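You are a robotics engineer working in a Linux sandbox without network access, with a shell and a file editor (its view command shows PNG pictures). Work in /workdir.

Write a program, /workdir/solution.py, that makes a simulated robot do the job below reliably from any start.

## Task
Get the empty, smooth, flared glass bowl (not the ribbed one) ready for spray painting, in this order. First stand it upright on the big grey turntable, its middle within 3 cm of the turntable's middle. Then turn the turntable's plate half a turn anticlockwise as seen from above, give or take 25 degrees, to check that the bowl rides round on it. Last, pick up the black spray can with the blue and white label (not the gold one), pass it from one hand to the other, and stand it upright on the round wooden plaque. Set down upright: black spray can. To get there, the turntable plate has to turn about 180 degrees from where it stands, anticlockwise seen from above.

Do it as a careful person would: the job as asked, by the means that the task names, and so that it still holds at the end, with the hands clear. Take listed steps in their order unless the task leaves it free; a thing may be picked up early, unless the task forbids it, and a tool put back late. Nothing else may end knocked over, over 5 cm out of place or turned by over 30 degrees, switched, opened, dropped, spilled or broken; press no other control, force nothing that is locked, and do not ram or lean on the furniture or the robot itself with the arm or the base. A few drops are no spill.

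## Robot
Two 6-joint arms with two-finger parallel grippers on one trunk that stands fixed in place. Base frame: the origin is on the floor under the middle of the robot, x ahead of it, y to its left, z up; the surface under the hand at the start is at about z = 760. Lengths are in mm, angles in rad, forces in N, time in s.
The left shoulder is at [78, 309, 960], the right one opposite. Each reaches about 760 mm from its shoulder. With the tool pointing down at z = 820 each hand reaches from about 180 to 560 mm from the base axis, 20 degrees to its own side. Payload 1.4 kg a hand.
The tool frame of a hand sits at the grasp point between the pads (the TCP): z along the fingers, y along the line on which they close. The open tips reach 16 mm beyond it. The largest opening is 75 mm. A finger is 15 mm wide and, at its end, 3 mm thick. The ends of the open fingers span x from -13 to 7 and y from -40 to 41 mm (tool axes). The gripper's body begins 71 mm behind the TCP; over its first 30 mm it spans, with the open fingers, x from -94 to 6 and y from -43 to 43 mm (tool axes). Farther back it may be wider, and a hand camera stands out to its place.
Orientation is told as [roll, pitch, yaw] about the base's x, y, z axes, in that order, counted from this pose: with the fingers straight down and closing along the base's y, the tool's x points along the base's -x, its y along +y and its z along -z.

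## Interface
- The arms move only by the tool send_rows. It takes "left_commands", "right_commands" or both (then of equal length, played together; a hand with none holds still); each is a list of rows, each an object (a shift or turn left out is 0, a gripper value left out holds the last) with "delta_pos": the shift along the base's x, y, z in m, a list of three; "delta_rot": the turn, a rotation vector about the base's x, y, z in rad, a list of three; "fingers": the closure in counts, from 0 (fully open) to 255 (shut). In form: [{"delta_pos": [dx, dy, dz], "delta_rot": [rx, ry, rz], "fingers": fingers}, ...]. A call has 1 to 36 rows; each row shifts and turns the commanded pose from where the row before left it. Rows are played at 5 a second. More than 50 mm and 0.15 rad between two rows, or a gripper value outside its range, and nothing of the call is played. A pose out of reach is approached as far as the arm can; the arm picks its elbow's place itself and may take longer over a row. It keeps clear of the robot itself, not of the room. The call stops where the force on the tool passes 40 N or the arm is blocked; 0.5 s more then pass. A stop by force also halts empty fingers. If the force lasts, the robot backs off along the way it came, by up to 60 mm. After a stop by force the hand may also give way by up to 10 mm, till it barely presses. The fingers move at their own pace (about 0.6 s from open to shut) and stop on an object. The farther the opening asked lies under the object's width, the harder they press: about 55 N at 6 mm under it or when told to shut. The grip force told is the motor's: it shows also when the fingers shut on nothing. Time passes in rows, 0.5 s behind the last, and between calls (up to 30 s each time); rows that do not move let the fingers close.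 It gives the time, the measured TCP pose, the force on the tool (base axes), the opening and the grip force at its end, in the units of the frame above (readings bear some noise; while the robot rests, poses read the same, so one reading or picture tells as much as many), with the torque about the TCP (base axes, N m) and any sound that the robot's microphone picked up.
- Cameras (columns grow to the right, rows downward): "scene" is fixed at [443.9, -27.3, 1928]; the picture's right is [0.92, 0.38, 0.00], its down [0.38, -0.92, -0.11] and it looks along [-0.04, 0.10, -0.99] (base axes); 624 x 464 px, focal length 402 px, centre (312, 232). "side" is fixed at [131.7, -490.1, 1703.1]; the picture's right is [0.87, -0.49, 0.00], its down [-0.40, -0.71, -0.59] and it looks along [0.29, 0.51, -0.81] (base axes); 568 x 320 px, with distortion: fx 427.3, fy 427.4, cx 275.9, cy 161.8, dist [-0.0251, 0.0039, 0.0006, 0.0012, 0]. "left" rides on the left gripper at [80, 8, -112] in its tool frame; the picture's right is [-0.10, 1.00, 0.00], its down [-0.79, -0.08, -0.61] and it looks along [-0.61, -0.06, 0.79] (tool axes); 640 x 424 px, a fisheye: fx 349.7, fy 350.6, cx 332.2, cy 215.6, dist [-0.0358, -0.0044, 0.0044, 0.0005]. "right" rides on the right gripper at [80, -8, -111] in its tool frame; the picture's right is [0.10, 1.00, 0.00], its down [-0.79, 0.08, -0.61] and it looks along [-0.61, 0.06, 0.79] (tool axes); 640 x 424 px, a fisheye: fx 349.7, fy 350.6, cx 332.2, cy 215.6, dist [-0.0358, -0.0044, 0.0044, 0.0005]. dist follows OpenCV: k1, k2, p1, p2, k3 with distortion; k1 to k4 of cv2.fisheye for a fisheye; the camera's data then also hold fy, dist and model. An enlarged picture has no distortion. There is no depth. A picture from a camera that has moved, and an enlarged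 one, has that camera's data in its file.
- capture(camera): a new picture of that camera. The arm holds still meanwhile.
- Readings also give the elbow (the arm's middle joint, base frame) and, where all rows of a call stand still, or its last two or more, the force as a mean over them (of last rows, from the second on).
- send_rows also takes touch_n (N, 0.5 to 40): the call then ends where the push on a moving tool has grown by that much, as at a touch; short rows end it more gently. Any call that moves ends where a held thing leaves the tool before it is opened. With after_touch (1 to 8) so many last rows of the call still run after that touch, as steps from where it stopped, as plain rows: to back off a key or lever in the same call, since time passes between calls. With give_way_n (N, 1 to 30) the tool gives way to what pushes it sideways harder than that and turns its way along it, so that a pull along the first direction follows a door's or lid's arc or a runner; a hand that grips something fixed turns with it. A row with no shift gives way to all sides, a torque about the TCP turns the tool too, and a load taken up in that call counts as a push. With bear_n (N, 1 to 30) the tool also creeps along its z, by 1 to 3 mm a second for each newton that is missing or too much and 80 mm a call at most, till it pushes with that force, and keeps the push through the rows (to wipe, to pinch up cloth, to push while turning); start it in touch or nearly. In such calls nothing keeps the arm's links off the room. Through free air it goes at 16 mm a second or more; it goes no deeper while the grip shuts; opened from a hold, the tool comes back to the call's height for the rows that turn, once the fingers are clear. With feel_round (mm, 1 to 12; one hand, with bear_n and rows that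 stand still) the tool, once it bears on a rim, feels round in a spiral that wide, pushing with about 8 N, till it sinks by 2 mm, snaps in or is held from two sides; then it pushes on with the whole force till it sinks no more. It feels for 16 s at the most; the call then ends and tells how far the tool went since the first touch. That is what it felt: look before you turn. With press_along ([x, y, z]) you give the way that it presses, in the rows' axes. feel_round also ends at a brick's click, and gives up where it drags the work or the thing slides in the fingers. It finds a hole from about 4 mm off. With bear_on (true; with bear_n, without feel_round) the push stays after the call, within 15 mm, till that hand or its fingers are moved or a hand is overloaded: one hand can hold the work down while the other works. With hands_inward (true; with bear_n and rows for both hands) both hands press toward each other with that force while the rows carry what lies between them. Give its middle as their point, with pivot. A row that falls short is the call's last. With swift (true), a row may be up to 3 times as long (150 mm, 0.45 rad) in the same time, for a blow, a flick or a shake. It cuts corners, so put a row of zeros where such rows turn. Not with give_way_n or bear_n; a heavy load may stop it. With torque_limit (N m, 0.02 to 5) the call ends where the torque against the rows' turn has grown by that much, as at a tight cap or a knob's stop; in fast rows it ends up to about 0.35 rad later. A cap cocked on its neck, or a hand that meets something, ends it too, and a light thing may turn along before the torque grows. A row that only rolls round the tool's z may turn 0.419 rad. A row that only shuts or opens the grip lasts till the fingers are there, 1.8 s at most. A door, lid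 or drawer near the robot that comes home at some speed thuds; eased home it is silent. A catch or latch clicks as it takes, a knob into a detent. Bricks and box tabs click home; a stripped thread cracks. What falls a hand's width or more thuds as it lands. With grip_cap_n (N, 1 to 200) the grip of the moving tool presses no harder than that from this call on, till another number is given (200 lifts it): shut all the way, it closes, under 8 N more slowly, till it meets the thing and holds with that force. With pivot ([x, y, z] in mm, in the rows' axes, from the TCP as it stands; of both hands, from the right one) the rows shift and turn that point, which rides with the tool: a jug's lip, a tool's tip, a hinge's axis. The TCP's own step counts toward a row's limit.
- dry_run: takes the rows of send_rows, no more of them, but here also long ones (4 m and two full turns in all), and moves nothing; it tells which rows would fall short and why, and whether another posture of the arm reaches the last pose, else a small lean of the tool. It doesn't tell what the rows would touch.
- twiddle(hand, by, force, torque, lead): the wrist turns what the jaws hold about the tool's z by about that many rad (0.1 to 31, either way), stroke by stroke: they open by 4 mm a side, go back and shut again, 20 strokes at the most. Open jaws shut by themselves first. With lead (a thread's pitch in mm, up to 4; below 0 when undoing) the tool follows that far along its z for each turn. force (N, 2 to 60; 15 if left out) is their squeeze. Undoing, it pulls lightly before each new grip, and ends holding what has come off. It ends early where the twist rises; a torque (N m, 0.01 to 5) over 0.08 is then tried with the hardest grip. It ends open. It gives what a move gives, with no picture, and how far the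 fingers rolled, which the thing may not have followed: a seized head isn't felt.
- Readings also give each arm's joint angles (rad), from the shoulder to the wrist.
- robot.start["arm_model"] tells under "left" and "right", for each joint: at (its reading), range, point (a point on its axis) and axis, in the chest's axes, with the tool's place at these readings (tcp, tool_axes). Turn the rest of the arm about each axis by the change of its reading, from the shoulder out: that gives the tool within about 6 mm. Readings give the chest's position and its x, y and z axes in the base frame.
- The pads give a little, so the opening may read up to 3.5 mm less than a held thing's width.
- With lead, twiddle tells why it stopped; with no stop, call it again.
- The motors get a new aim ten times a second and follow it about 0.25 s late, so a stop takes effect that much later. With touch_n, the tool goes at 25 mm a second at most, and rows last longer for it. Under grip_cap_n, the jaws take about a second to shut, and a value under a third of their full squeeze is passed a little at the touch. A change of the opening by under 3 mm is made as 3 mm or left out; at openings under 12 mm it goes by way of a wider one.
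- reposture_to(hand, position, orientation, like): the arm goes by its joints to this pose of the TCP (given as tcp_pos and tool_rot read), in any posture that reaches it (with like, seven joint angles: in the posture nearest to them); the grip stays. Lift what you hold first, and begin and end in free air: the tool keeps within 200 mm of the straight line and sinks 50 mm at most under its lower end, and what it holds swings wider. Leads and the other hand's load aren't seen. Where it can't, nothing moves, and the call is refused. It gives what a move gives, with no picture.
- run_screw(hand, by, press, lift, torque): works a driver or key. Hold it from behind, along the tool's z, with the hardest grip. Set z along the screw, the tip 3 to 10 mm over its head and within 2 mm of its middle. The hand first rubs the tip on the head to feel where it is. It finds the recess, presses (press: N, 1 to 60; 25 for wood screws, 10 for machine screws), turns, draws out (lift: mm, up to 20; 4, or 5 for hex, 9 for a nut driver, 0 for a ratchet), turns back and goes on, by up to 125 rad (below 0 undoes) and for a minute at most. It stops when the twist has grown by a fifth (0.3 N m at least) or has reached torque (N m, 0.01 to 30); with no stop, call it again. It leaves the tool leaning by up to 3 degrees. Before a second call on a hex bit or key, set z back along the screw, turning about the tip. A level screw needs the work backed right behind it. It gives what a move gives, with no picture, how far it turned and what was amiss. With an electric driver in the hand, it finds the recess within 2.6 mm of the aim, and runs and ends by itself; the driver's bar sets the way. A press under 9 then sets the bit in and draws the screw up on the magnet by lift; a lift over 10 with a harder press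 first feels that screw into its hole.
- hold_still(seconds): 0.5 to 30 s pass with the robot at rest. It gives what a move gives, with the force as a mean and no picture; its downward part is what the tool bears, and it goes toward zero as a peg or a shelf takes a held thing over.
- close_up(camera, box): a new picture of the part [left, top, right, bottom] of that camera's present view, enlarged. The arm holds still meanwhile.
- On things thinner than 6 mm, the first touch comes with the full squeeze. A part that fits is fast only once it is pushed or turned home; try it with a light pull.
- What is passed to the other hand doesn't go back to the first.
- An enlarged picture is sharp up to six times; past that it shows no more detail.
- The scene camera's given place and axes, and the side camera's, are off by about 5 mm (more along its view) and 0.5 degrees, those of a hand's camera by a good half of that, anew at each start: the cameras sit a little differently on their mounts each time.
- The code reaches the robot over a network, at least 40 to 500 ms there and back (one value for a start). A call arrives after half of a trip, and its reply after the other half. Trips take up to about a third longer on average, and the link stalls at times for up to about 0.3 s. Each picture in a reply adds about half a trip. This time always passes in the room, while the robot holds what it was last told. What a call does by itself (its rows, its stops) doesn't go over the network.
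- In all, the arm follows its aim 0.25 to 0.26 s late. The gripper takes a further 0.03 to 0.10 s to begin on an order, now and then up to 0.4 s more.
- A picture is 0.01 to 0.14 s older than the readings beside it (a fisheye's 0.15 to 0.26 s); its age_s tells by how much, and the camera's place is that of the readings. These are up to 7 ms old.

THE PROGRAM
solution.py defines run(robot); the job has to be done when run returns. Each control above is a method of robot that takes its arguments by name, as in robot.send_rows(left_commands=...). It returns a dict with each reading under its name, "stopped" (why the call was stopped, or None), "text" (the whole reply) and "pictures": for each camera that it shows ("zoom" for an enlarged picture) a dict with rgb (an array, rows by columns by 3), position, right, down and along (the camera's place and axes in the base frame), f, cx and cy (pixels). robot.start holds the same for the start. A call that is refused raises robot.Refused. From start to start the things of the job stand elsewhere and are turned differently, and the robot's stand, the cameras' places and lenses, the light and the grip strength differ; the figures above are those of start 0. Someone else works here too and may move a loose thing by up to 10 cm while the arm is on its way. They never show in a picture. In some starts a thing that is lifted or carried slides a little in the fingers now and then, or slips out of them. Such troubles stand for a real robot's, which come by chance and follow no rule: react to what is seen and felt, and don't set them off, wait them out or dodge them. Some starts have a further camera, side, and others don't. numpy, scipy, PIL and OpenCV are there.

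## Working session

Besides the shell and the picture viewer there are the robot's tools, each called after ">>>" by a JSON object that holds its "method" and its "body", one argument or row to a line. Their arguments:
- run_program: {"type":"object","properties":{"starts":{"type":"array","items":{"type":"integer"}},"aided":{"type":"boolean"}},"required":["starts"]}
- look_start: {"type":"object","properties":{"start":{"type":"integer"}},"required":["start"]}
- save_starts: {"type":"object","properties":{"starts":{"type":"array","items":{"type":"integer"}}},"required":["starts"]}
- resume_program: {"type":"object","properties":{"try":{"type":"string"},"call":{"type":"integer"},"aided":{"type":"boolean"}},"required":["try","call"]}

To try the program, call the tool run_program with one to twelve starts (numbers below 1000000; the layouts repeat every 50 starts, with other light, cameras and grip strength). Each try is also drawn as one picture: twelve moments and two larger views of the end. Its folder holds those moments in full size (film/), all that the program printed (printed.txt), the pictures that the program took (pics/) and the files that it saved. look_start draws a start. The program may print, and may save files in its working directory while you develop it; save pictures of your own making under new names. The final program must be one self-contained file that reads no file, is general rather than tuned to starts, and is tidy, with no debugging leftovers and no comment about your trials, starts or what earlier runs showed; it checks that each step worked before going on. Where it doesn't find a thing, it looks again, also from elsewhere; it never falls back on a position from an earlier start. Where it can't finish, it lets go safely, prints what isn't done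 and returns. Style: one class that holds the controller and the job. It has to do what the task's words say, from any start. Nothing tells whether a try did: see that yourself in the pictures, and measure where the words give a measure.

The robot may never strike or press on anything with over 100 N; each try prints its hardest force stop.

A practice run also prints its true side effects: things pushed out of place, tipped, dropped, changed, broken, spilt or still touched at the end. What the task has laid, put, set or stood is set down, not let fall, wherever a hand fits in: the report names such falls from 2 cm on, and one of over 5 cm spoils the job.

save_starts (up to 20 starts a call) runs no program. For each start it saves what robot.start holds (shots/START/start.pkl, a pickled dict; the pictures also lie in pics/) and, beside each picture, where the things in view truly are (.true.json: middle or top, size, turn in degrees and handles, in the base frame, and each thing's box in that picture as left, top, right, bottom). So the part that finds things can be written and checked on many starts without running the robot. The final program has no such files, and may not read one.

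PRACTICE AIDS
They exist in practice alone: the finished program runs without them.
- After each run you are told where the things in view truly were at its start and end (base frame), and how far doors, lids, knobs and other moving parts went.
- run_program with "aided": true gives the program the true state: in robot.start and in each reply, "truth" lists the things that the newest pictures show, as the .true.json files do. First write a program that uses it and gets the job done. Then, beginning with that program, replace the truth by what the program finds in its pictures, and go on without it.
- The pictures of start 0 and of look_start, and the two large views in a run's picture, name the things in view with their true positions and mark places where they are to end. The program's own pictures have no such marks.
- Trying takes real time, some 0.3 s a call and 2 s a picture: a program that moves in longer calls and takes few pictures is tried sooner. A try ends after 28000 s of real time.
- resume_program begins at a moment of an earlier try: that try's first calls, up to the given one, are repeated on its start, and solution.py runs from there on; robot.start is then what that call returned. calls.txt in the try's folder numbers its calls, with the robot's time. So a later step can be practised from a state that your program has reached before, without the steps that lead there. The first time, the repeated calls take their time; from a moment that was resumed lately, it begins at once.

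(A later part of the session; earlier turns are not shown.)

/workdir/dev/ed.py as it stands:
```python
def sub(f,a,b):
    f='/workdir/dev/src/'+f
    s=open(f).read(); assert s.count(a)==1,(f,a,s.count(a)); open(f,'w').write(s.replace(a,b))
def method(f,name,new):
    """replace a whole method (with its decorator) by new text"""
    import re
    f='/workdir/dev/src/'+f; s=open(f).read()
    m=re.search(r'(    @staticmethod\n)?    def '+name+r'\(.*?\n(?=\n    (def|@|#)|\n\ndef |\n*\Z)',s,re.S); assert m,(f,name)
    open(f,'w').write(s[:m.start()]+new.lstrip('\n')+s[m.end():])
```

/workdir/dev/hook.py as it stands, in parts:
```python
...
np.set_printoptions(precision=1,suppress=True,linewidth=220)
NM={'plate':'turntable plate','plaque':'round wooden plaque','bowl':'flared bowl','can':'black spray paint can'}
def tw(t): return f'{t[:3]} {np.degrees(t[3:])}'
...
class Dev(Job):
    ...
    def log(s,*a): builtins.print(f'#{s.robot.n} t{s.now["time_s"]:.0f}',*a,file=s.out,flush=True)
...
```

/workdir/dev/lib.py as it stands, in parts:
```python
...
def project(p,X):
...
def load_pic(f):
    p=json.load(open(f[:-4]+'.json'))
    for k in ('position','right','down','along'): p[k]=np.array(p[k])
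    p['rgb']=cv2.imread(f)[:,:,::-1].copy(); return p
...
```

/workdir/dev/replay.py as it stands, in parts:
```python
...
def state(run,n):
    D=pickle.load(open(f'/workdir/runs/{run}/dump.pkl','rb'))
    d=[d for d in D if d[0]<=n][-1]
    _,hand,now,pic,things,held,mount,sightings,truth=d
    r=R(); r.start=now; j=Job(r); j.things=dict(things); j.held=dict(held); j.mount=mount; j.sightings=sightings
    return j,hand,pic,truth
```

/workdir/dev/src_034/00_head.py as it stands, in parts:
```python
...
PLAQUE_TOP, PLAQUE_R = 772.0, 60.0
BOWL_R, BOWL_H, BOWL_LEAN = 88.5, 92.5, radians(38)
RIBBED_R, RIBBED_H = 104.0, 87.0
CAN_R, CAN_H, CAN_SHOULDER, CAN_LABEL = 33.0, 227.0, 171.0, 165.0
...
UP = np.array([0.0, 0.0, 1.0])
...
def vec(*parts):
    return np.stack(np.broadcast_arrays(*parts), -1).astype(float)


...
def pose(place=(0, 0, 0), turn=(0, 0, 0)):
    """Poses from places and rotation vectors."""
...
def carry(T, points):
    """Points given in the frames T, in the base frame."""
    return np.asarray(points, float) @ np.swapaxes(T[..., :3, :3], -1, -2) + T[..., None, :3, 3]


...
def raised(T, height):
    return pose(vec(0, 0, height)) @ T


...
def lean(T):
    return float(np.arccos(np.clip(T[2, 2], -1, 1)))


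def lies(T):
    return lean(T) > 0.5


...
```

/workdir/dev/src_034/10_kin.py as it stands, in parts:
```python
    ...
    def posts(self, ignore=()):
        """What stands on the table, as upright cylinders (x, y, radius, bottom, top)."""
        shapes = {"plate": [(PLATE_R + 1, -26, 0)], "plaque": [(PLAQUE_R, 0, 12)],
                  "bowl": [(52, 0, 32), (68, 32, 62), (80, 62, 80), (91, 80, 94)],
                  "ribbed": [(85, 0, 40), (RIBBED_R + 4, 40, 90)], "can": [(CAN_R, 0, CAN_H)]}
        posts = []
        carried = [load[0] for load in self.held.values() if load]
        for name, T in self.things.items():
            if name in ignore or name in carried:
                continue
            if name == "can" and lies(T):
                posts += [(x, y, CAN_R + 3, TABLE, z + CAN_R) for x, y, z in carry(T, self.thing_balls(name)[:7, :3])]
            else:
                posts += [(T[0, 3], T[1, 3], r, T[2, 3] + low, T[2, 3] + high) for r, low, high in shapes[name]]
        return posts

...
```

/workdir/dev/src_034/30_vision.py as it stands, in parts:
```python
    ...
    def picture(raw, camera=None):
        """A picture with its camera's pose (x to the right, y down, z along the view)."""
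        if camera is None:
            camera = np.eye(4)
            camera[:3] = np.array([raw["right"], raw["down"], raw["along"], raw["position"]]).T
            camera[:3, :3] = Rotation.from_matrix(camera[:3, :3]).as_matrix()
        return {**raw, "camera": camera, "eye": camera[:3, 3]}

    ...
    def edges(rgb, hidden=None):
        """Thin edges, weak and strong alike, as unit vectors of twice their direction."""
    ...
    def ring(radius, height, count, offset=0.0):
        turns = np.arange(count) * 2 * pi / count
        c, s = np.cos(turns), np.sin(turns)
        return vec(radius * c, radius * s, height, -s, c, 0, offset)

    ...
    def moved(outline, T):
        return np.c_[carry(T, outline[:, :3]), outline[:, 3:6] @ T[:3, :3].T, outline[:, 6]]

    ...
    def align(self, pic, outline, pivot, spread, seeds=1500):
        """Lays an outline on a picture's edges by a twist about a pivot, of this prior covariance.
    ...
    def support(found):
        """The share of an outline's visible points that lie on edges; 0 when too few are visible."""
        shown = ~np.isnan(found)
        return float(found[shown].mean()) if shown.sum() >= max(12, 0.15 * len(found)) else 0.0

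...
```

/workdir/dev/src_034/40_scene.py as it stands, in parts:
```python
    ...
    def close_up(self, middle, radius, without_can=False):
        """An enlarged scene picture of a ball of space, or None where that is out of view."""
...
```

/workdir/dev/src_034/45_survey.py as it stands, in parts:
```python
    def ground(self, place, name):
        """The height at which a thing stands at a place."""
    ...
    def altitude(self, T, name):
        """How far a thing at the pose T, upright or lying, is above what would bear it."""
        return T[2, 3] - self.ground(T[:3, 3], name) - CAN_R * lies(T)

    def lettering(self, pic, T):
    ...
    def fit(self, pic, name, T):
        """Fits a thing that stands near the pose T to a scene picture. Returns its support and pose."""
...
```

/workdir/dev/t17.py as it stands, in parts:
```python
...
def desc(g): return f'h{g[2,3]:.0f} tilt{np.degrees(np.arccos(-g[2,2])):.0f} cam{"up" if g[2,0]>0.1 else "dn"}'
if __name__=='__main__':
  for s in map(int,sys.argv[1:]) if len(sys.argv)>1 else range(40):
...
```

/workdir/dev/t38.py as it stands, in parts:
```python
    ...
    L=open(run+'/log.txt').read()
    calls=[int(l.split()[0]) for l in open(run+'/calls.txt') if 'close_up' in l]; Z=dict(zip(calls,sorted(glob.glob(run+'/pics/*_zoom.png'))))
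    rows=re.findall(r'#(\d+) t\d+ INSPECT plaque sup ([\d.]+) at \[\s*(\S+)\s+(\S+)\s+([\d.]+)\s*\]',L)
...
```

```bash
cd /workdir; ls runs/034_start80 | head -80; grep -v '   [lr] ' runs/034_start80/log.txt | cut -c1-220 | sed -n 1,90p; cat dev/lib.py; cat dev/replay.py; cat dev/h_topple2.py
```

```text
calls.txt
dump.pkl
film
film.png
log.txt
pics
printed.txt
solution.py
v013.jpg
v016.jpg
v021.jpg
v024.jpg
v031.jpg
v035.jpg
v041.jpg
v048.jpg
v056.jpg
v059.jpg
v074.jpg
v086.jpg
v098.jpg
v110.jpg
#1 t3 ANCHOR30 left [-0.9 -0.4  3.3] [ 0.2 -0.6 -0.1] 0.15
#2 t7 ANCHOR11 left [1.9 1.2 4.6] [ 0.9 -0.7  0.5] 0.68
#3 t9 ANCHOR30 right [-1.  -0.1  2.2] [ 0.3 -0.3  0. ] 0.10
#4 t14 ANCHOR11 right [-1.4 -0.9  0.1] [-0.3  0.1  0.3] 0.21
#4 t14 SURVEY
#6 t14 INSPECT plate sup 0.92 at [ 622.4 -152.1  786. ] | vs true [ -5.6 -10.1   0. ] tilt 0.0/None z0
#7 t14 INSPECT can sup 0.67 at [401.3 279.5 760. ] | vs true [-1.7 -9.5  0.5] tilt 0.0/0 z760.0 dyaw -2
#8 t14 INSPECT plaque sup 0.96 at [416.1 -56.5 760. ] | vs true [ -4.9 -10.5   0. ] tilt 0.0/0 z760.0
#9 t14 INSPECT bowl sup 0.73 at [582.5 156.7 760. ] | vs true [ -3.5 -10.3   0. ] tilt 0.0/0 z760.0
#10 t14 TURN 0.0 true 0.0 left 3
#10 t14 CALIBRATE left
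#10 t14 ANCHOR30 left [1.9 1.  4.2] [ 0.8 -0.7  0.4] 0.23
#13 t26 SIGHT left None sup 0.62 change [ -9.8 -20.6   0.9] [-2.1 -1.2  0.3] err [ -9.8 -20.6   0.8] [-2.1 -1.2  0.3] 
#13 t26 ANCHOR30 left [ 1.  -1.8 -0.2] [ 0.3 -0.4  0.1] 0.10
#16 t34 SIGHT left None sup 0.81 change [-2.9  0.6  1.7] [-0.3 -0.3 -0.1] err [-10.9 -14.7   4.9] [-2.7 -1.6 -0.2] 
#16 t34 ANCHOR30 left [-0.2  1.7  1.7] [ 0.1 -0.4  0.1] 0.10
#18 t44 ANCHOR11 left [-0.4 -2.3  2.3] [ 0.1 -0.6  0.2] 0.40
#18 t44 CALIBRATE right
#18 t44 ANCHOR30 right [-0.6 -0.9  0.6] [-0.4  0.1  0.3] 0.08
#21 t51 SIGHT right None sup 0.64 change [ -2.2 -13.5  -1.5] [-2.7  0.3  1.2] err [ -2.2 -13.5  -1.5] [-2.7  0.3  1.2] 
#21 t51 ANCHOR30 right [ 1.3  2.3 -1. ] [ 0.1 -0.2  0.1] 0.10
#24 t57 SIGHT right None sup 0.88 change [-1.9  0.4 -4. ] [ 0.7 -1.1  0.4] err [ -5.1 -10.8  -3.1] [-1.9 -0.2  1.4] 
#24 t57 ANCHOR30 right [ 3.7  0.2 -1.2] [ 0.1 -0.   0.1] 0.13
#26 t67 ANCHOR11 right [-0.2  1.1  1. ] [ 0.2 -0.5 -0.3] 0.29
#26 t67 PLACE_BOWL
#26 t67 TAKE right bowl [-72.4 -32.6  81. ]z[ 5.3  3.1 -7.9]
#27 t69 ANCHOR30 right [-0.1  0.3  1.2] [-0.1 -0.1 -0.3] 0.06
#31 t79 SIGHT right bowl sup 0.69 change [ 3.7 -3.2 -0.1] [-0.9  1.  -0.2] err [ -1.  -13.8  -7.1] [-2.9  0.5  0.6] | vs true [ -3.5 -10.3   0. ] tilt 0.0/0 z760.0
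#35 t84 SIGHT right bowl sup 0.72 change [-2.4  1.9 -0.4] [-0.  -0.2  0.2] err [ -3.4 -11.8  -7.6] [-2.9  0.3  0.7] | vs true [ -3.5 -10.3   0. ] tilt 0.0/0 z760.0
#41 t92 SIGHT right bowl sup 0.80 change [ 0.2 -0.6 -0.2] [-0.1  0.7 -0. ] err [ -3.9 -11.8  -8.1] [-2.9  1.   0.7] | vs true [ -3.5 -10.3   0. ] tilt 0.0/0 z760.0
#42 t94 LIFT right
#48 t103 LOAD right bowl sup 0.69 change [ 2.1  2.2 -2. ] [ 1.1  0.2 -0. ] | vs true [-0.9 -7.1  1. ] tilt 1.0/1 z771.0
#51 t109 DELIVER right plate
#53 t109 INSPECT plate sup 0.90 at [ 622.4 -152.   786. ] | vs true [ -5.6 -10.    0. ] tilt 0.0/None z0
#53 t109 BRING right [ 622.4 -152.1  786. ]z[ 0.  0. 10.]
#56 t114 LOAD right bowl sup 0.74 change [ 1.5  0.3 -1. ] [-0.1 -0.1  0. ] | vs true [ 1.9 -8.6  0.2] tilt 1.6/3 z777.0
#59 t119 LOAD right bowl sup 0.68 change [-3.9 -3.9  3.5] [-1.3  0.   0. ] | vs true [ -2.8 -11.1   2.1] tilt 2.4/3 z797.0
#60 t122 SAY Setback: the right arm was stopped: stopped in row 8 (right hand): the held thing left the tool; the commanded pose is now the measured one.
#63 t130 ANCHOR30 right [-1.8 -0.3  2.3] [ 0.3 -0.2 -0.3] 0.12
#64 t135 ANCHOR11 right [-2.3  0.   3.1] [-0.5 -0.1  0.1] 0.40
#64 t135 SURVEY
#66 t135 INSPECT plate sup 0.85 at [ 622.4 -152.1  786. ] | vs true [ -5.6 -10.1   0. ] tilt 0.0/None z0
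#67 t135 INSPECT can sup 0.65 at [401.4 279.4 760. ] | vs true [-1.6 -9.6  0.5] tilt 0.0/0 z760.0 dyaw -1
#68 t135 INSPECT plaque sup 0.37 at [401.1 -69.3 760. ] | vs true [  2.1 -12.3   0. ] tilt 0.0/0 z760.0
#69 t135 INSPECT plaque sup 0.76 at [394.2 -67.9 760. ] | vs true [ -4.8 -10.9   0. ] tilt 0.0/0 z760.0
#70 t135 INSPECT bowl sup 0.73 at [485.2 -40.2 760. ] | vs true [ 3.2 -8.2 -7. ] tilt 0.0/12 z746.0
#71 t135 TURN 0.0 true 0.0 left 3
#71 t135 PLACE_BOWL
#71 t135 TAKE right bowl [-79.  -8.  81.]z[ 6.2  0.  -7.9]
#71 t135 ANCHOR30 right [-2.3  0.   3.1] [-0.5 -0.1  0.1] 0.15
#74 t148 SIGHT right bowl sup 0.33 REJECTED change [ 0.3  0.4 -0. ] [ 0.1 -0.  -0.1] err [ -1.8 -12.3  -0.6] [-2.6 -0.3  1.1] | vs true [ 3.2 -8.2 -7. ] tilt 0.0/12 z746.0
#74 t148 SAY Setback: the bowl is not where it was seen.
#76 t154 ANCHOR30 right [-0.4  0.9  6.8] [ 1.1 -0.8 -0.2] 0.30
#77 t160 ANCHOR11 right [-0.8  1.6 -1.8] [ 0.4 -0.2 -0.3] 0.33
#77 t160 SURVEY
#79 t160 INSPECT plate sup 0.87 at [ 622.4 -152.2  786. ] | vs true [ -5.6 -10.2   0. ] tilt 0.0/None z0
#80 t160 INSPECT can sup 0.66 at [401.3 279.4 760. ] | vs true [-1.6 -9.6  0.5] tilt 0.0/0 z760.0 dyaw -2
#81 t160 INSPECT plaque sup 0.76 at [394.2 -67.9 760. ] | vs true [ -4.8 -10.9   0. ] tilt 0.0/0 z760.0
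#82 t160 INSPECT bowl sup 0.71 at [485.2 -40.2 760. ] | vs true [ 3.2 -8.2 -7. ] tilt 0.0/12 z746.0
#83 t160 TURN 0.0 true 0.0 left 3
#83 t160 PLACE_BOWL
#83 t160 TAKE right bowl [-79.  -8.  81.]z[ 6.2  0.  -7.9]
#83 t160 ANCHOR30 right [-0.8  1.6 -1.8] [ 0.4 -0.2 -0.3] 0.12
#86 t172 SIGHT right bowl sup 0.34 REJECTED change [0. 0. 0.] [0. 0. 0.] err [ -1.8 -12.3  -0.7] [-2.6 -0.3  1.1] | vs true [ 3.2 -8.2 -7. ] tilt 0.0/12 z746.0
#86 t172 SAY Setback: the bowl is not where it was seen.
#88 t178 ANCHOR30 right [-0.6  1.7  7.5] [ 1.1 -1.  -0.3] 0.34
#89 t184 ANCHOR11 right [-0.8  2.8 -1.9] [ 0.6 -0.3 -0.1] 0.41
#89 t184 SURVEY
#91 t184 INSPECT plate sup 0.86 at [ 622.4 -152.1  786. ] | vs true [ -5.6 -10.1   0. ] tilt 0.0/None z0
#92 t184 INSPECT can sup 0.64 at [401.5 279.4 760. ] | vs true [-1.5 -9.6  0.5] tilt 0.0/0 z760.0 dyaw -2
#93 t184 INSPECT plaque sup 0.77 at [394.2 -67.9 760. ] | vs true [ -4.8 -10.9   0. ] tilt 0.0/0 z760.0
#94 t184 INSPECT bowl sup 0.71 at [485.2 -40.1 760. ] | vs true [ 3.2 -8.1 -7. ] tilt 0.0/12 z746.0
#95 t184 TURN 0.0 true 0.0 left 3
#95 t184 PLACE_BOWL
#95 t184 TAKE right bowl [-79.  -8.  81.]z[ 6.2  0.  -7.9]
#95 t184 ANCHOR30 right [-0.8  2.8 -1.9] [ 0.6 -0.3 -0.1] 0.15
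#98 t196 SIGHT right bowl sup 0.35 REJECTED change [-0.  -0.1 -0. ] [-0.  0. -0.] err [ -1.8 -12.3  -0.6] [-2.6 -0.3  1.1] | vs true [ 3.2 -8.1 -7. ] tilt 0.0/12 z746.0
#98 t196 SAY Setback: the bowl is not where it was seen.
#100 t202 ANCHOR30 right [-0.3  0.8  8. ] [ 0.8 -0.6 -0.3] 0.31
#101 t209 ANCHOR11 right [-0.7  1.3  1. ] [ 0.2 -0.3 -0.3] 0.25
#101 t209 SURVEY
#103 t209 INSPECT plate sup 0.85 at [ 622.4 -152.3  786. ] | vs true [ -5.6 -10.3   0. ] tilt 0.0/None z0
#104 t209 INSPECT can sup 0.65 at [401.5 279.4 760. ] | vs true [-1.5 -9.6  0.5] tilt 0.0/0 z760.0 dyaw -1
#105 t209 INSPECT plaque sup 0.78 at [394.2 -67.9 760. ] | vs true [ -4.8 -10.9   0. ] tilt 0.0/0 z760.0
#106 t209 INSPECT bowl sup 0.71 at [485.2 -40.2 760. ] | vs true [ 3.2 -8.2 -7. ] tilt 0.0/12 z746.0
#107 t209 TURN 0.0 true 0.0 left 3
#107 t209 PLACE_BOWL
#107 t209 TAKE right bowl [-79.  -8.  81.]z[ 6.2  0.  -7.9]
#107 t209 ANCHOR30 right [-0.7  1.3  1. ] [ 0.2 -0.3 -0.3] 0.09
#110 t221 SIGHT right bowl sup 0.34 REJECTED change [-0.1  0.1 -0.1] [-0. -0.  0.] err [ -1.8 -12.3  -0.6] [-2.6 -0.3  1.1] | vs true [ 3.2 -8.2 -7. ] tilt 0.0/12 z746.0
import numpy as np, cv2, json, pickle, glob
from scipy.spatial.transform import Rotation as Rot
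DOWN=np.diag([-1.,1.,-1.])
SIDE={'left':1.,'right':-1.}
def tool_R(rpy): return Rot.from_euler('xyz',rpy).as_matrix()@DOWN
def rpy_of(R): return Rot.from_matrix(R@DOWN).as_euler('xyz')
def rv(v): return Rot.from_rotvec(v).as_matrix()
def unit(v): v=np.asarray(v,float); return v/np.linalg.norm(v,axis=-1,keepdims=True)
L1,L2A,L2B,L3,L4,OFF=264.,245.,60.,73.8,166.4,44.1
L2=np.hypot(L2A,L2B); A2=np.arctan2(L2B,L2A)
LO=np.array([-2.583,-1.536,0.035,-1.536,-1.536,-2.059]); HI=np.array([2.583,2.059,3.054,1.536,1.536,2.059])
def canon(hand,q):
    s=SIDE[hand]
    return np.array([-s*q[0],q[1],q[3],q[4],s*(q[5]-np.pi/2),-s*q[6]])
def uncanon(hand,c):
    s=SIDE[hand]
    return [-s*c[0],c[1],0.,c[2],c[3],s*c[4]+np.pi/2,-s*c[5]]
def fk(hand,c):
    c=np.asarray(c,float); y,a,b,w,t,r=np.moveaxis(c,-1,0)
    e=np.stack([np.cos(y),np.sin(y),0*y],-1); n=np.stack([-np.sin(y),np.cos(y),0*y],-1); up=np.array([0,0,1.])
    D=lambda an: np.sin(an)[...,None]*e+np.cos(an)[...,None]*up
    sh=np.array([60,300*SIDE[hand],960.])+20*e
    el=sh+L1*D(a); wr=el+L2*D(a+b-A2); d=D(a+b+w); C=wr+L3*d
    z=np.cos(t)[...,None]*d+np.sin(t)[...,None]*n
    x0=D(a+b+w+np.pi/2); y0=np.cross(z,x0)
    x=np.cos(r)[...,None]*x0+np.sin(r)[...,None]*y0
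    R=np.stack([x,np.cross(z,x),z],-1)
    return C+L4*z+OFF*x,R,(sh,el,wr,C,x0,n)
def ik(hand,p,R):
    p=np.asarray(p,float); x=R[...,0]; z=R[...,2]
    C=p-L4*z-OFF*x-np.array([60,300*SIDE[hand],960.])
    y=np.arctan2(C[...,1],C[...,0]); cy,sy=np.cos(y),np.sin(y)
    t=np.arcsin(np.clip(-sy*z[...,0]+cy*z[...,1],-1,1))
    pit=np.arctan2(cy*z[...,0]+sy*z[...,1],z[...,2])%(2*np.pi)
    u=np.hypot(C[...,0],C[...,1])-20-L3*np.sin(pit); v=C[...,2]-L3*np.cos(pit)
    d=np.hypot(u,v); k=(d*d-L1*L1-L2*L2)/(2*L1*L2); g=np.arccos(np.clip(k,-1,1))
    a=np.arctan2(u,v)-np.arctan2(L2*np.sin(g),L1+L2*np.cos(g)); b=g+A2
    x0=np.stack([np.cos(pit)*cy,np.cos(pit)*sy,-np.sin(pit)],-1); y0=np.cross(z,x0)
    r=np.arctan2((x*y0).sum(-1),(x*x0).sum(-1))
    c=np.stack([y,a,b,pit-a-b,t,r],-1)
    m=np.minimum(c-LO,HI-c).min(-1)
    return c,np.minimum(m,(L1+L2-d)/100)
def project(p,X):
    d=np.asarray(X,float)-p['position']; x,y,z=d@p['right'],d@p['down'],d@p['along']
    fy=p.get('fy',p['f'])
    if p.get('model')=='fisheye':
        r=np.hypot(x,y)+1e-9; th=np.arctan2(r,z); k=p['dist']; t2=th*th
        s=th*(1+t2*(k[0]+t2*(k[1]+t2*(k[2]+t2*k[3]))))/r; x,y=x*s,y*s
    else:
        x,y=x/z,y/z
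        if 'dist' in p:
            k1,k2,p1,p2,k3=p['dist']; r2=x*x+y*y; s=1+r2*(k1+r2*(k2+r2*k3))
            x,y=x*s+2*p1*x*y+p2*(r2+2*x*x),y*s+p1*(r2+2*y*y)+2*p2*x*y
    return np.stack([p['cx']+p['f']*x,p['cy']+fy*y],-1)
def rays(p,uv):
    uv=np.asarray(uv,float); K=np.array([[p['f'],0,p['cx']],[0,p.get('fy',p['f']),p['cy']],[0,0,1]])
    a=uv.reshape(-1,1,2)
    if p.get('model')=='fisheye': n=cv2.fisheye.undistortPoints(a,K,np.array(p['dist'],float))
    else: n=cv2.undistortPoints(a,K,np.array(p.get('dist',[0,0,0,0,0]),float))
    n=n.reshape(uv.shape)
    return unit(n[...,:1]*p['right']+n[...,1:]*p['down']+p['along'])
def on_plane(p,uv,z):
    d=rays(p,uv); return p['position']+d*((z-p['position'][2])/d[...,2])[...,None]
def load_pic(f):
    p=json.load(open(f[:-4]+'.json'))
    for k in ('position','right','down','along'): p[k]=np.array(p[k])
    p['rgb']=cv2.imread(f)[:,:,::-1].copy(); return p
def start(s): return pickle.load(open(f'/workdir/shots/{s}/start.pkl','rb'))
def truth(s):
    T={}
    for f in glob.glob(f'/workdir/shots/{s}/pics/*.true.json'):
        for t in json.load(open(f))['things']: T[t['name']]=t
    return T
def circle(c,r,n=90):
    a=np.arange(n)*2*np.pi/n
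    return np.array(c,float)+r*np.stack([np.cos(a),np.sin(a),0*a],-1)
def dots(im,pic,X,col=(255,0,0),sc=1,rad=1):
    X=np.asarray(X,float).reshape(-1,3)
    X=X[unit(X-pic['position'])@pic['along']>0.2]
    for u,v in project(pic,X):
        if abs(u)<5000 and abs(v)<5000: cv2.circle(im,(int(round((u*sc-.5)*16)),int(round((v*sc-.5)*16))),int(rad*16),col,-1,cv2.LINE_AA,4)
def mont(ims,cols,out):
    h=max(i.shape[0] for i in ims); w=max(i.shape[1] for i in ims); rows=(len(ims)+cols-1)//cols
    M=np.zeros((rows*h,cols*w,3),np.uint8)
    for k,i in enumerate(ims):
        if i.ndim==2: i=np.dstack([i]*3)
        M[k//cols*h:k//cols*h+i.shape[0],k%cols*w:k%cols*w+i.shape[1]]=i
    cv2.imwrite('/workdir/tmp/'+out,M[:,:,::-1])
def rect(pic,o,ex,ey,nx,ny,res):
    gx,gy=np.meshgrid((np.arange(nx)-(nx-1)/2)*res,(np.arange(ny)-(ny-1)/2)*res)
    X=np.array(o,float)+gx[...,None]*np.array(ex,float)+gy[...,None]*np.array(ey,float)
    uv=(project(pic,X)-.5).astype(np.float32)
    return cv2.remap(pic['rgb'],uv[...,0],uv[...,1],cv2.INTER_CUBIC)
def grid(im,res,step=10,gam=1):
    im=(255*(im/255.)**gam).astype(np.uint8); h,w=im.shape[:2]; ov=im.copy()
    for k in range(-40,41):
        x=int(round((w-1)/2+k*step/res)); y=int(round((h-1)/2+k*step/res)); c=(255,0,0) if k%5==0 else (0,200,0)
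        cv2.line(ov,(x,0),(x,h),c,1); cv2.line(ov,(0,y),(w,y),c,1)
    return cv2.addWeighted(im,.75,ov,.25,0)
def hand_balls(gap):
    g=gap/2; B=[]
    for s in (1,-1):
        for x,y,z,r in ((0,1.5,12,5),(-3,3,3,7),(-1,5,-9,7),(-14,5,-8,7),(-3,9,-24,10),(-18,9,-22,10),(-32,9,-24,9),(-6,15,-43,14),(-28,15,-42,14),(-52,14,-46,13),(-6,17,-58,14),(-32,17,-58,14),(-58,15,-60,14),(-84,13,-60,14)):
            B.append((x,s*(g+y),z,r))
    for x in (-8,-32,-56,-84):
        for y in (-33,-11,11,33): B.append((x,y,-76,15))
    B+=[(-84,0,-98,18),(-44,0,-105,32),(-44,0,-135,32),(-44,0,-165,33),(-44,0,-190,32),(5,0,-123,10),(30,0,-123,10),(55,0,-123,11),(88,0,-122,20)]
    return np.array(B,float)
def arm_balls(hand,c,gap=75.):
    p,R,(sh,el,wr,C,x0,n)=fk(hand,c); B=hand_balls(gap)
    X=p[...,None,:]+np.einsum('...ij,kj->...ki',R,B[:,:3])
    up=np.cross(wr-el,n)/L2
    pts=[C-62*x0,C-30*x0+.5*(wr-C),wr]+[el+t*(wr-el)+up*k for t,k in ((0,0),(.12,35),(.3,38),(.48,28),(.66,18),(.84,8))]+[sh+t*(el-sh) for t in (0,.2,.4,.6,.8)]
    rad=[44,42,46,48,46,38,36,36,38,46,38,36,36,38]
    return np.concatenate([X,np.stack(pts,-2)],-2),np.concatenate([B[:,3],rad])
def draw_balls(im,pic,X,r,col=(255,0,0)):
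    for x,q in zip(X,r):
        d=(x-pic['position'])@pic['along']
        if d<30: continue
        u,v=project(pic,x); cv2.circle(im,(int(u),int(v)),int(q*pic['f']/d),col,1)
def clearance(X,r,cyl):
    d=X[...,2]-760-r
    q=np.abs(X-[41.5,0,826.5])-[121.5,430,33.5]
    d=np.minimum(d,np.linalg.norm(np.maximum(q,0),axis=-1)-r)
    d=np.minimum(d,np.hypot(X[...,0],X[...,1])-40-r)
    for x,y,R,top in cyl:
        a=np.hypot(X[...,0]-x,X[...,1]-y)-R; b=X[...,2]-top
        d=np.minimum(d,np.hypot(np.maximum(a,0),np.maximum(b,0))+np.minimum(np.maximum(a,b),0)-r)
    return d.min(-1)
import sys,glob,pickle,numpy as np,time
exec(''.join(open(f).read() for f in sorted(glob.glob('/workdir/dev/src/*.py'))))
np.set_printoptions(precision=1,suppress=True,linewidth=200)
class R: pass
def state(run,n):
    D=pickle.load(open(f'/workdir/runs/{run}/dump.pkl','rb'))
    d=[d for d in D if d[0]<=n][-1]
    _,hand,now,pic,things,held,mount,sightings,truth=d
    r=R(); r.start=now; j=Job(r); j.things=dict(things); j.held=dict(held); j.mount=mount; j.sightings=sightings
    return j,hand,pic,truth
_Dev=Dev
class Dev(_Dev):
    toppled=False
    def bring(s,hand,spot):
        super().bring(hand,spot)
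        if s.toppled or inv(s.held[hand][1])[2,3]<190: return
        s.toppled=True; T=s.load_pose(hand); rng=np.random.default_rng(int(abs(s.now['time_s'])*100))
        best=None
        for a in rng.random(12)*2*pi:
            d=vec(np.cos(a),np.sin(a),0)
            tilted=nudge(T,np.r_[0,0,-12,np.cross(UP,d)*0.42]); goal=tilted@inv(s.held[hand][1])
            flat=vec(*T[:2,3],TABLE+CAN_R)+np.arange(40,270,20)[:,None]*d
            r=min(float(s.room(hand,goal,ignore=('can','table'))),s.clearance(flat,CAN_R,('table','can','plaque'))+10,8,(flat[:,0].min()-300)/5)
            if best is None or r>best[0]: best=(r,goal,a)
        s.log('TOPPLE',best[0],np.degrees(best[2]))
        s.glide(hand,best[1],8); s.set_gap(hand,OPEN_GAP); s.pause(hand,5)
```

View /workdir/runs/034_start80/pics/087_zoom.png

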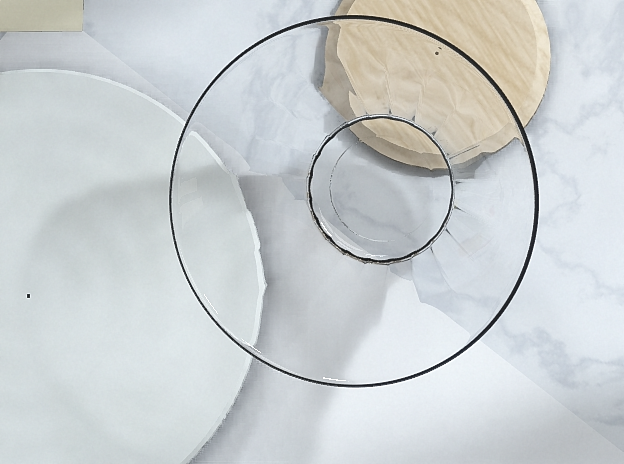

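```bash
cd /workdir/dev; cat > t47.py <<'E'
import sys,re,os
from replay import *
import lib
def fit_lean(j,pic,T,fr=38.5,fh=0):
    for it,(shift,tilt,seeds) in enumerate(((2,0.2,1500),(1.5,0.03,60))):
        rim=carry(T,[BOWL_H*UP])[0]
        foot=j.moved(j.ring(fr,fh,100),T)
        outline=np.vstack([j.outline('bowl',T,pic['eye']),foot])
        twist,_,found=j.align(pic,outline,rim,np.diag([shift,shift,0.01,tilt,tilt,1e-4])**2,seeds)
        T=pose(rim+twist[:3],twist[3:])@pose(-rim)@T
    return j.support(found[:200]),j.support(found[200:]),T
def samples():
    for run in sorted(glob.glob('/workdir/runs/0[23][0-9]_start*')):
        if not os.path.exists(run+'/log.txt'): continue
        seen=set()
        for l in open(run+'/log.txt'):
            m=re.match(r'#(\d+) t\d+ INSPECT bowl sup ([\d.]+) at \[([^\]]*)\]',l)
            if m and float(m[2])>0.5:
                p=np.array(m[3].split(),float); k=tuple((p/15).round())
                if k in seen: continue
                seen.add(k); yield run,int(m[1]),p,l
if __name__=='__main__':
    S=list(samples()); print(len(S))
    for run,n,p,l in S[::int(sys.argv[1])]+[s for s in S if '034_start80' in s[0]]:
        calls=open(run+'/calls.txt').read().splitlines()
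        fs=sorted(glob.glob(run+'/pics/*_zoom.png'))
        best=None
        for f in fs:
            k=int(os.path.basename(f)[:3])
            if k>n+25 or k<n-3: continue
            q=lib.load_pic(f); c=lib.project(q,p+[0,0,75])-np.array(q['rgb'].shape[1::-1])/2
            if norm(c)<25 and (best is None): best=f
        if not best: continue
        j,_,_,_=state(os.path.basename(run),20)
        q=lib.load_pic(best); pic=j.picture(q); pic['hidden']=np.zeros(q['rgb'].shape[:2],bool); pic['edges']=j.edges(q['rgb'])
        a,b,T=fit_lean(j,pic,pose(p))
        print(os.path.basename(run),n,os.path.basename(best),p,f'rim {a:.2f} foot {b:.2f} tilt {np.degrees(lean(T)):.1f}',T[:2,2]*100,l.split('tilt')[-1].strip() if 'tilt' in l else '')
E
python3 t47.py 6
```

```text
203
020_start60 8 010_zoom.png [599.2 182.5 760. ] rim 0.75 foot 0.79 tilt 1.2 [-1.5  1.5] 0.0/0 z760.0
020_start68 73 090_zoom.png [ 624.5 -246.3  786. ] rim 0.84 foot 0.55 tilt 0.7 [-1.1  0.7] 0.0/0 z786.0
020_start70 130 137_zoom.png [ 676.9 -184.4  786. ] rim 0.93 foot 0.47 tilt 0.9 [ 1.4 -0.8] 0.0/0 z786.0
020_start73 8 010_zoom.png [674.5  67.  760. ] rim 0.74 foot 0.57 tilt 2.5 [-3.4  2.6] 0.0/0 z760.0
020_start74 129 137_zoom.png [ 634.  -141.4  786. ] rim 0.77 foot 0.66 tilt 1.7 [-2.8  1.2] 0.0/0 z786.0
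020_start77 8 010_zoom.png [610.5 144.  760. ] rim 0.67 foot 0.93 tilt 1.5 [-2.5  0.8] 0.0/0 z760.0
021_start78 131 139_zoom.png [ 641.6 -247.   786. ] rim 0.60 foot 0.65 tilt 0.7 [-0.8  1. ] 
021_start80 77 097_zoom.png [ 625.2 -154.4  786. ] rim 0.82 foot 0.71 tilt 1.6 [0.2 2.8] 
021_start82 8 010_zoom.png [589.1  72.9 760. ] rim 0.67 foot 0.78 tilt 1.1 [-0.4 -1.9] 
021_start84 75 094_zoom.png [ 625.5 -193.3  786. ] rim 0.88 foot 0.50 tilt 0.8 [0.3 1.4] 
021_start86 74 091_zoom.png [ 559.7 -188.8  786. ] rim 0.94 foot 0.82 tilt 1.0 [0.3 1.6] 
021_start88 68 086_zoom.png [ 552.4 -187.5  786. ] rim 0.90 foot 0.46 tilt 0.4 [ 0.1 -0.6] 
023_start104 70 084_zoom.png [ 337.3 -538.1  786. ] rim 0.81 foot 0.81 tilt 1.7 [-1.7  2.4] 0.0/0 z786.0
023_start117 72 092_zoom.png [ 418.8 -333.3  786. ] rim 0.79 foot 0.73 tilt 1.5 [0.3 2.7] 0.0/0 z786.0
023_start55 67 086_zoom.png [709.4 -22.5 760. ] rim 0.66 foot 0.68 tilt 1.4 [ 1.  -2.2] 0.0/0 z760.0
023_start57 92 092_zoom.png [ 535.5 -144.5  786. ] rim 0.78 foot 0.65 tilt 1.5 [-2.2  1.5] 0.0/0 z786.0
023_start80 8 010_zoom.png [582.5 156.6 760. ] rim 0.73 foot 0.98 tilt 0.2 [0.4 0.1] 0.0/0 z760.0
023_start89 72 089_zoom.png [ 558.  -254.7  786. ] rim 0.96 foot 0.84 tilt 0.8 [ 0.4 -1.4] 0.0/0 z786.0
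025_start100 9 011_zoom.png [668.2  96.8 760. ] rim 0.62 foot 0.84 tilt 0.7 [-1.3  0.1] 0.0/0 z760.0
026_start103 9 011_zoom.png [564.6  27.3 760. ] rim 0.76 foot 0.83 tilt 1.6 [0.3 2.9] 0.0/0 z760.0
026_start111 77 095_zoom.png [ 513.5 -133.5  786. ] rim 0.82 foot 0.47 tilt 0.7 [ 1.1 -0.6] 0.0/0 z786.0
027_start102 9 011_zoom.png [611.7 139.2 760. ] rim 0.75 foot 0.86 tilt 0.9 [ 0.8 -1.4] 0.0/0 z760.0
027_start108 117 118_zoom.png [ 634.4 -201.7  786. ] rim 0.84 foot 0.87 tilt 0.7 [1.1 0.6] 0.0/0 z786.0
027_start119 9 011_zoom.png [692.2  -1.2 760. ] rim 0.91 foot 0.86 tilt 1.0 [-0.5  1.7] 0.0/0 z760.0
027_start120 9 011_zoom.png [674.8  13.3 760. ] rim 0.79 foot 0.84 tilt 1.6 [-1.   2.6] 0.0/0 z760.0
027_start123 9 011_zoom.png [674.3  61.2 760. ] rim 0.78 foot 0.62 tilt 1.6 [-1.5 -2.4] 0.0/0 z760.0
027_start125 9 011_zoom.png [663.9  84.3 760. ] rim 0.74 foot 0.67 tilt 1.7 [-0.   2.9] 0.0/0 z760.0
027_start126 89 086_zoom.png [ 623.8 -131.8  786. ] rim 0.83 foot 0.78 tilt 1.1 [-0.6  1.8] 0.0/0 z786.0
034_start120 9 011_zoom.png [674.8  13.3 760. ] rim 0.79 foot 0.84 tilt 1.6 [-1.   2.6] 0.0/0 z760.0
034_start127 81 099_zoom.png [ 627.7 -144.6  786. ] rim 0.87 foot 0.40 tilt 0.6 [-0.  1.] 0.0/0 z786.0
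034_start129 76 094_zoom.png [ 579.8 -194.4  786. ] rim 0.90 foot 0.41 tilt 0.3 [-0.4  0.4] 0.0/0 z786.0
034_start55 116 141_zoom.png [704.3 -22.9 760. ] rim 0.67 foot 0.65 tilt 1.7 [ 1.1 -2.8] 0.0/0 z760.0
034_start80 9 011_zoom.png [582.5 156.7 760. ] rim 0.72 foot 0.98 tilt 0.3 [0.4 0.2] 0.0/0 z760.0
```

```bash
cd /workdir/dev; cat > t48.py <<'E'
from t47 import *
j,_,_,truth=state('034_start80',100)
print(truth['flared bowl'])
for f in sorted(glob.glob('/workdir/runs/034_start80/pics/*_zoom.png')):
    q=lib.load_pic(f); p=np.array([485.2,-40.2,760])
    if norm(lib.project(q,p+[0,0,75])-np.array(q['rgb'].shape[1::-1])/2)>70: continue
    pic=j.picture(q); pic['hidden']=np.zeros(q['rgb'].shape[:2],bool); pic['edges']=j.edges(q['rgb'])
    for fr,fh in ((38.5,0),(38.5,3),(37.5,4)):
        a,b,T=fit_lean(j,pic,pose(p),fr,fh)
        print(os.path.basename(f),f'rim {a:.2f} foot {b:.2f} tilt {np.degrees(lean(T)):.1f}',T[:2,2]*100,T[:3,3],carry(T,[47*UP]))
E
python3 t48.py; grep -n "lies(\|lean(" src/*.py
```

```text
{'name': 'flared bowl', 'centre': [482.0, -32.0, 814.0], 'size': [180.0, 180.0, 94.0], 'yaw': 103.0, 'tilt': 12, 'foot_top_z': [746.0, 882.0]}
087_zoom.png rim 0.75 foot 1.00 tilt 12.3 [18.8  9.9] [468.9 -48.  762.1] [[477.7 -43.3 808. ]]
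087_zoom.png rim 0.74 foot 1.00 tilt 12.4 [19.2  9.7] [468.5 -47.8 762.2] [[477.5 -43.2 808.1]]
087_zoom.png rim 0.74 foot 0.99 tilt 12.6 [19.5  9.8] [468.2 -47.8 762.2] [[477.4 -43.2 808.1]]
101_zoom.png rim 0.73 foot 1.00 tilt 12.3 [18.8  9.9] [468.9 -48.  762.1] [[477.7 -43.4 808. ]]
101_zoom.png rim 0.72 foot 0.99 tilt 12.4 [19.2  9.7] [468.5 -47.8 762.2] [[477.6 -43.2 808.1]]
101_zoom.png rim 0.72 foot 1.00 tilt 12.6 [19.5  9.8] [468.2 -47.9 762.2] [[477.4 -43.3 808.1]]
115_zoom.png rim 0.74 foot 1.00 tilt 12.3 [18.8 10. ] [468.9 -48.  762.1] [[477.8 -43.3 808. ]]
115_zoom.png rim 0.74 foot 0.99 tilt 12.5 [19.3  9.8] [468.5 -47.8 762.2] [[477.6 -43.2 808.1]]
115_zoom.png rim 0.74 foot 1.00 tilt 12.7 [19.6  9.9] [468.2 -47.9 762.3] [[477.4 -43.2 808.1]]
129_zoom.png rim 0.74 foot 1.00 tilt 12.3 [18.8 10. ] [468.9 -48.  762.1] [[477.7 -43.4 808. ]]
129_zoom.png rim 0.73 foot 0.99 tilt 12.5 [19.2  9.7] [468.5 -47.8 762.2] [[477.6 -43.3 808.1]]
129_zoom.png rim 0.73 foot 1.00 tilt 12.6 [19.5  9.8] [468.2 -47.9 762.2] [[477.4 -43.3 808.1]]
src/00_head.py:124:def lean(T):
src/00_head.py:128:def lies(T):
src/00_head.py:129:    return lean(T) > 0.5
src/10_kin.py:156:            if name == "can" and lies(T):
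src/45_survey.py:13:        return T[2, 3] - self.ground(T[:3, 3], name) - CAN_R * lies(T)
src/45_survey.py:27:            pivot = carry(T, [CAN_SHOULDER * UP])[0] if lies(T) else T[:3, 3]
src/45_survey.py:42:        pic = self.close_up(carry(T, [height * UP])[0], 165 if lies(T) else radius, name != "can")
src/50_plan.py:33:        lying = lies(self.things["can"])
src/50_plan.py:73:        if lies(start @ load[1]):
src/60_job.py:42:        if not lies(T):
src/60_job.py:268:        if lies(self.things["can"]):
src/60_job.py:303:                  self.receiver and off("can", self.can_spot()) < 19 and not lies(self.things["can"]))]
```

```bash
cd /workdir; echo "runs with logs: $(ls -d runs/0[12][0-9]_start*/log.txt runs/03[0-9]_start*/log.txt | wc -l)"; grep -l "" runs/0*/printed.txt | while read f; do grep -H -i "left the tool\|slipped" $f | cut -c1-160; done | tail -40; cat dev/ed.py dev/build.py
```

```text
runs with logs: 133
runs/015_start11/printed.txt:Setback: the right arm did not get there: stopped in row 10 (right hand): the held thing left the tool; the commanded pose is now t
runs/017_start24/printed.txt:Setback: the right arm did not get there: stopped in row 8 (right hand): the held thing left the tool; the commanded pose is now th
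runs/021_start85/printed.txt:Setback: the left arm was stopped: stopped in row 15 (left hand): the held thing left the tool; the commanded pose is now the measu
runs/023_start104/printed.txt:Setback: the right arm was stopped: stopped in row 7 (right hand): the held thing left the tool; the commanded pose is now the mea
runs/024_start100/printed.txt:Setback: the can has slipped out of the left hand.
runs/024_start101/printed.txt:Setback: the can has slipped out of the right hand.
runs/024_start103/printed.txt:Setback: the can has slipped out of the left hand.
runs/024_start105/printed.txt:Setback: the can has slipped out of the left hand.
runs/025_start100/printed.txt:Setback: the can has slipped out of the left hand.
runs/025_start103/printed.txt:Setback: the can has slipped out of the left hand.
runs/025_start106/printed.txt:Setback: the can has slipped out of the right hand.
runs/025_start107/printed.txt:Setback: the can has slipped out of the left hand.
runs/025_start109/printed.txt:Setback: the can has slipped out of the left hand.
runs/025_start110/printed.txt:Setback: the can has slipped out of the right hand.
runs/026_start103/printed.txt:Setback: the can has slipped out of the left hand.
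runs/026_start107/printed.txt:Setback: the can has slipped out of the left hand.
runs/026_start111/printed.txt:Setback: the can has slipped out of the right hand.
runs/026_start113/printed.txt:Setback: the can has slipped out of the left hand.
runs/026_start114/printed.txt:Setback: the can has slipped out of the right hand.
runs/026_start115/printed.txt:Setback: the left arm was stopped: stopped in row 9 (left hand): the held thing left the tool; the commanded pose is now the measu
runs/026_start115/printed.txt:Setback: the can has slipped out of the left hand.
runs/026_start115/printed.txt:Setback: the can has slipped out of the left hand.
runs/027_start119/printed.txt:Setback: the right arm was stopped: stopped in row 10 (right hand): the held thing left the tool; the commanded pose is now the me
runs/034_start80/printed.txt:Setback: the right arm was stopped: stopped in row 8 (right hand): the held thing left the tool; the commanded pose is now the meas
def sub(f,a,b):
    f='/workdir/dev/src/'+f
    s=open(f).read(); assert s.count(a)==1,(f,a,s.count(a)); open(f,'w').write(s.replace(a,b))
def method(f,name,new):
    """replace a whole method (with its decorator) by new text"""
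    import re
    f='/workdir/dev/src/'+f; s=open(f).read()
    m=re.search(r'(    @staticmethod\n)?    def '+name+r'\(.*?\n(?=\n    (def|@|#)|\n\ndef |\n*\Z)',s,re.S); assert m,(f,name)
    open(f,'w').write(s[:m.start()]+new.lstrip('\n')+s[m.end():])
"""python3 dev/build.py [hook.py]  -> solution.py"""
import sys,glob
src=''.join(open(f).read() for f in sorted(glob.glob('/workdir/dev/src/*.py')))
for f in sys.argv[1:]: src+='\n\n'+open(f).read()
open('/workdir/solution.py','w').write(src)
compile(src,'solution.py','exec'); print(len(src.splitlines()),'lines')
```

```bash
cd /workdir/dev; cat > e32.py <<'E'
from ed import *
sub('00_head.py','BOWL_R, BOWL_H, BOWL_LEAN = 88.5, 92.5, radians(38)','BOWL_R, BOWL_FOOT_R, BOWL_H, BOWL_FLARE = 88.5, 38.5, 92.5, radians(38)')
sub('50_plan.py','BOWL_LEAN','BOWL_FLARE')
sub('45_survey.py','''        """How far a thing at the pose T, upright or lying, is above what would bear it."""
        return T[2, 3] - self.ground(T[:3, 3], name) - CAN_R * lies(T)
''','''        """How far a thing at the pose T, upright or not, is above what would bear it."""
        return T[2, 3] - self.ground(T[:3, 3], name) - (BOWL_FOOT_R if name == "bowl" else CAN_R) * np.sin(lean(T))
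''')
method('45_survey.py','inspect','''
    def fit_lean(self, pic, T):
        """Fits a bowl near the pose T by its rim and its foot, which may be up on an edge. Returns support and pose."""
        for shift, tilt, seeds in ((4, 0.25, 3000), (2, 0.05, 100), (1.5, 0.02, 30)):
            rim, foot = carry(T, [BOWL_H * UP])[0], self.moved(self.ring(BOWL_FOOT_R, 0, 100), T)
            twist, _, found = self.align(pic, np.vstack([foot, self.outline("bowl", T, pic["eye"])]), rim,
                                         np.diag([shift, shift, 0.01, tilt, tilt, 1e-4]) ** 2, seeds)
            T = pose(rim + twist[:3], twist[3:]) @ pose(-rim) @ T
            T = raised(T, -self.altitude(T, "bowl"))
        return min(self.support(found[:len(foot)]) - 0.15, self.support(found[len(foot):])), T

    def inspect(self, name, T):
        """Looks closely for a thing near the pose T. Returns its support and pose."""
        height, radius = {"plate": (0, 140), "plaque": (6, 80), "bowl": (75, 115), "can": (135, 85)}[name]
        pic = self.close_up(carry(T, [height * UP])[0], 165 if lies(T) else radius, name != "can")
        if pic is None:
            return 0.0, T
        support, T = self.fit(pic, name, T)
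        rise = -self.altitude(T, name)
        if abs(rise) > 1:
            support, T = self.fit(pic, name, raised(T, rise))
        if name == "bowl" and "bowl" in self.things:
            leaning_support, leaning = self.fit_lean(pic, T)
            if leaning_support > 0.5 and lean(leaning) > radians(5):
                return leaning_support, leaning
        return support, T
''')
sub('10_kin.py','''                posts += [(T[0, 3], T[1, 3], r, T[2, 3] + low, T[2, 3] + high) for r, low, high in shapes[name]]
''','''                for r, low, high in shapes[name]:
                    (x, y, bottom), (_, _, top) = carry(T, vec(0, 0, [low, high]))
                    posts.append((x, y, r, bottom - r * np.sin(lean(T)), top + r * np.sin(lean(T))))
''')
E
python3 e32.py; grep -n "def posts" -A18 src/10_kin.py
```

```text
146:    def posts(self, ignore=()):
147-        """What stands on the table, as upright cylinders (x, y, radius, bottom, top)."""
148-        shapes = {"plate": [(PLATE_R + 1, -26, 0)], "plaque": [(PLAQUE_R, 0, 12)],
149-                  "bowl": [(52, 0, 32), (68, 32, 62), (80, 62, 80), (91, 80, 94)],
150-                  "ribbed": [(85, 0, 40), (RIBBED_R + 4, 40, 90)], "can": [(CAN_R, 0, CAN_H)]}
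151-        posts = []
152-        carried = [load[0] for load in self.held.values() if load]
153-        for name, T in self.things.items():
154-            if name in ignore or name in carried:
155-                continue
156-            if name == "can" and lies(T):
157-                posts += [(x, y, CAN_R + 3, TABLE, z + CAN_R) for x, y, z in carry(T, self.thing_balls(name)[:7, :3])]
158-            else:
159-                for r, low, high in shapes[name]:
160-                    (x, y, bottom), (_, _, top) = carry(T, vec(0, 0, [low, high]))
161-                    posts.append((x, y, r, bottom - r * np.sin(lean(T)), top + r * np.sin(lean(T))))
162-        return posts
163-
164-    def clearance(self, middles, radii, ignore=()):
```

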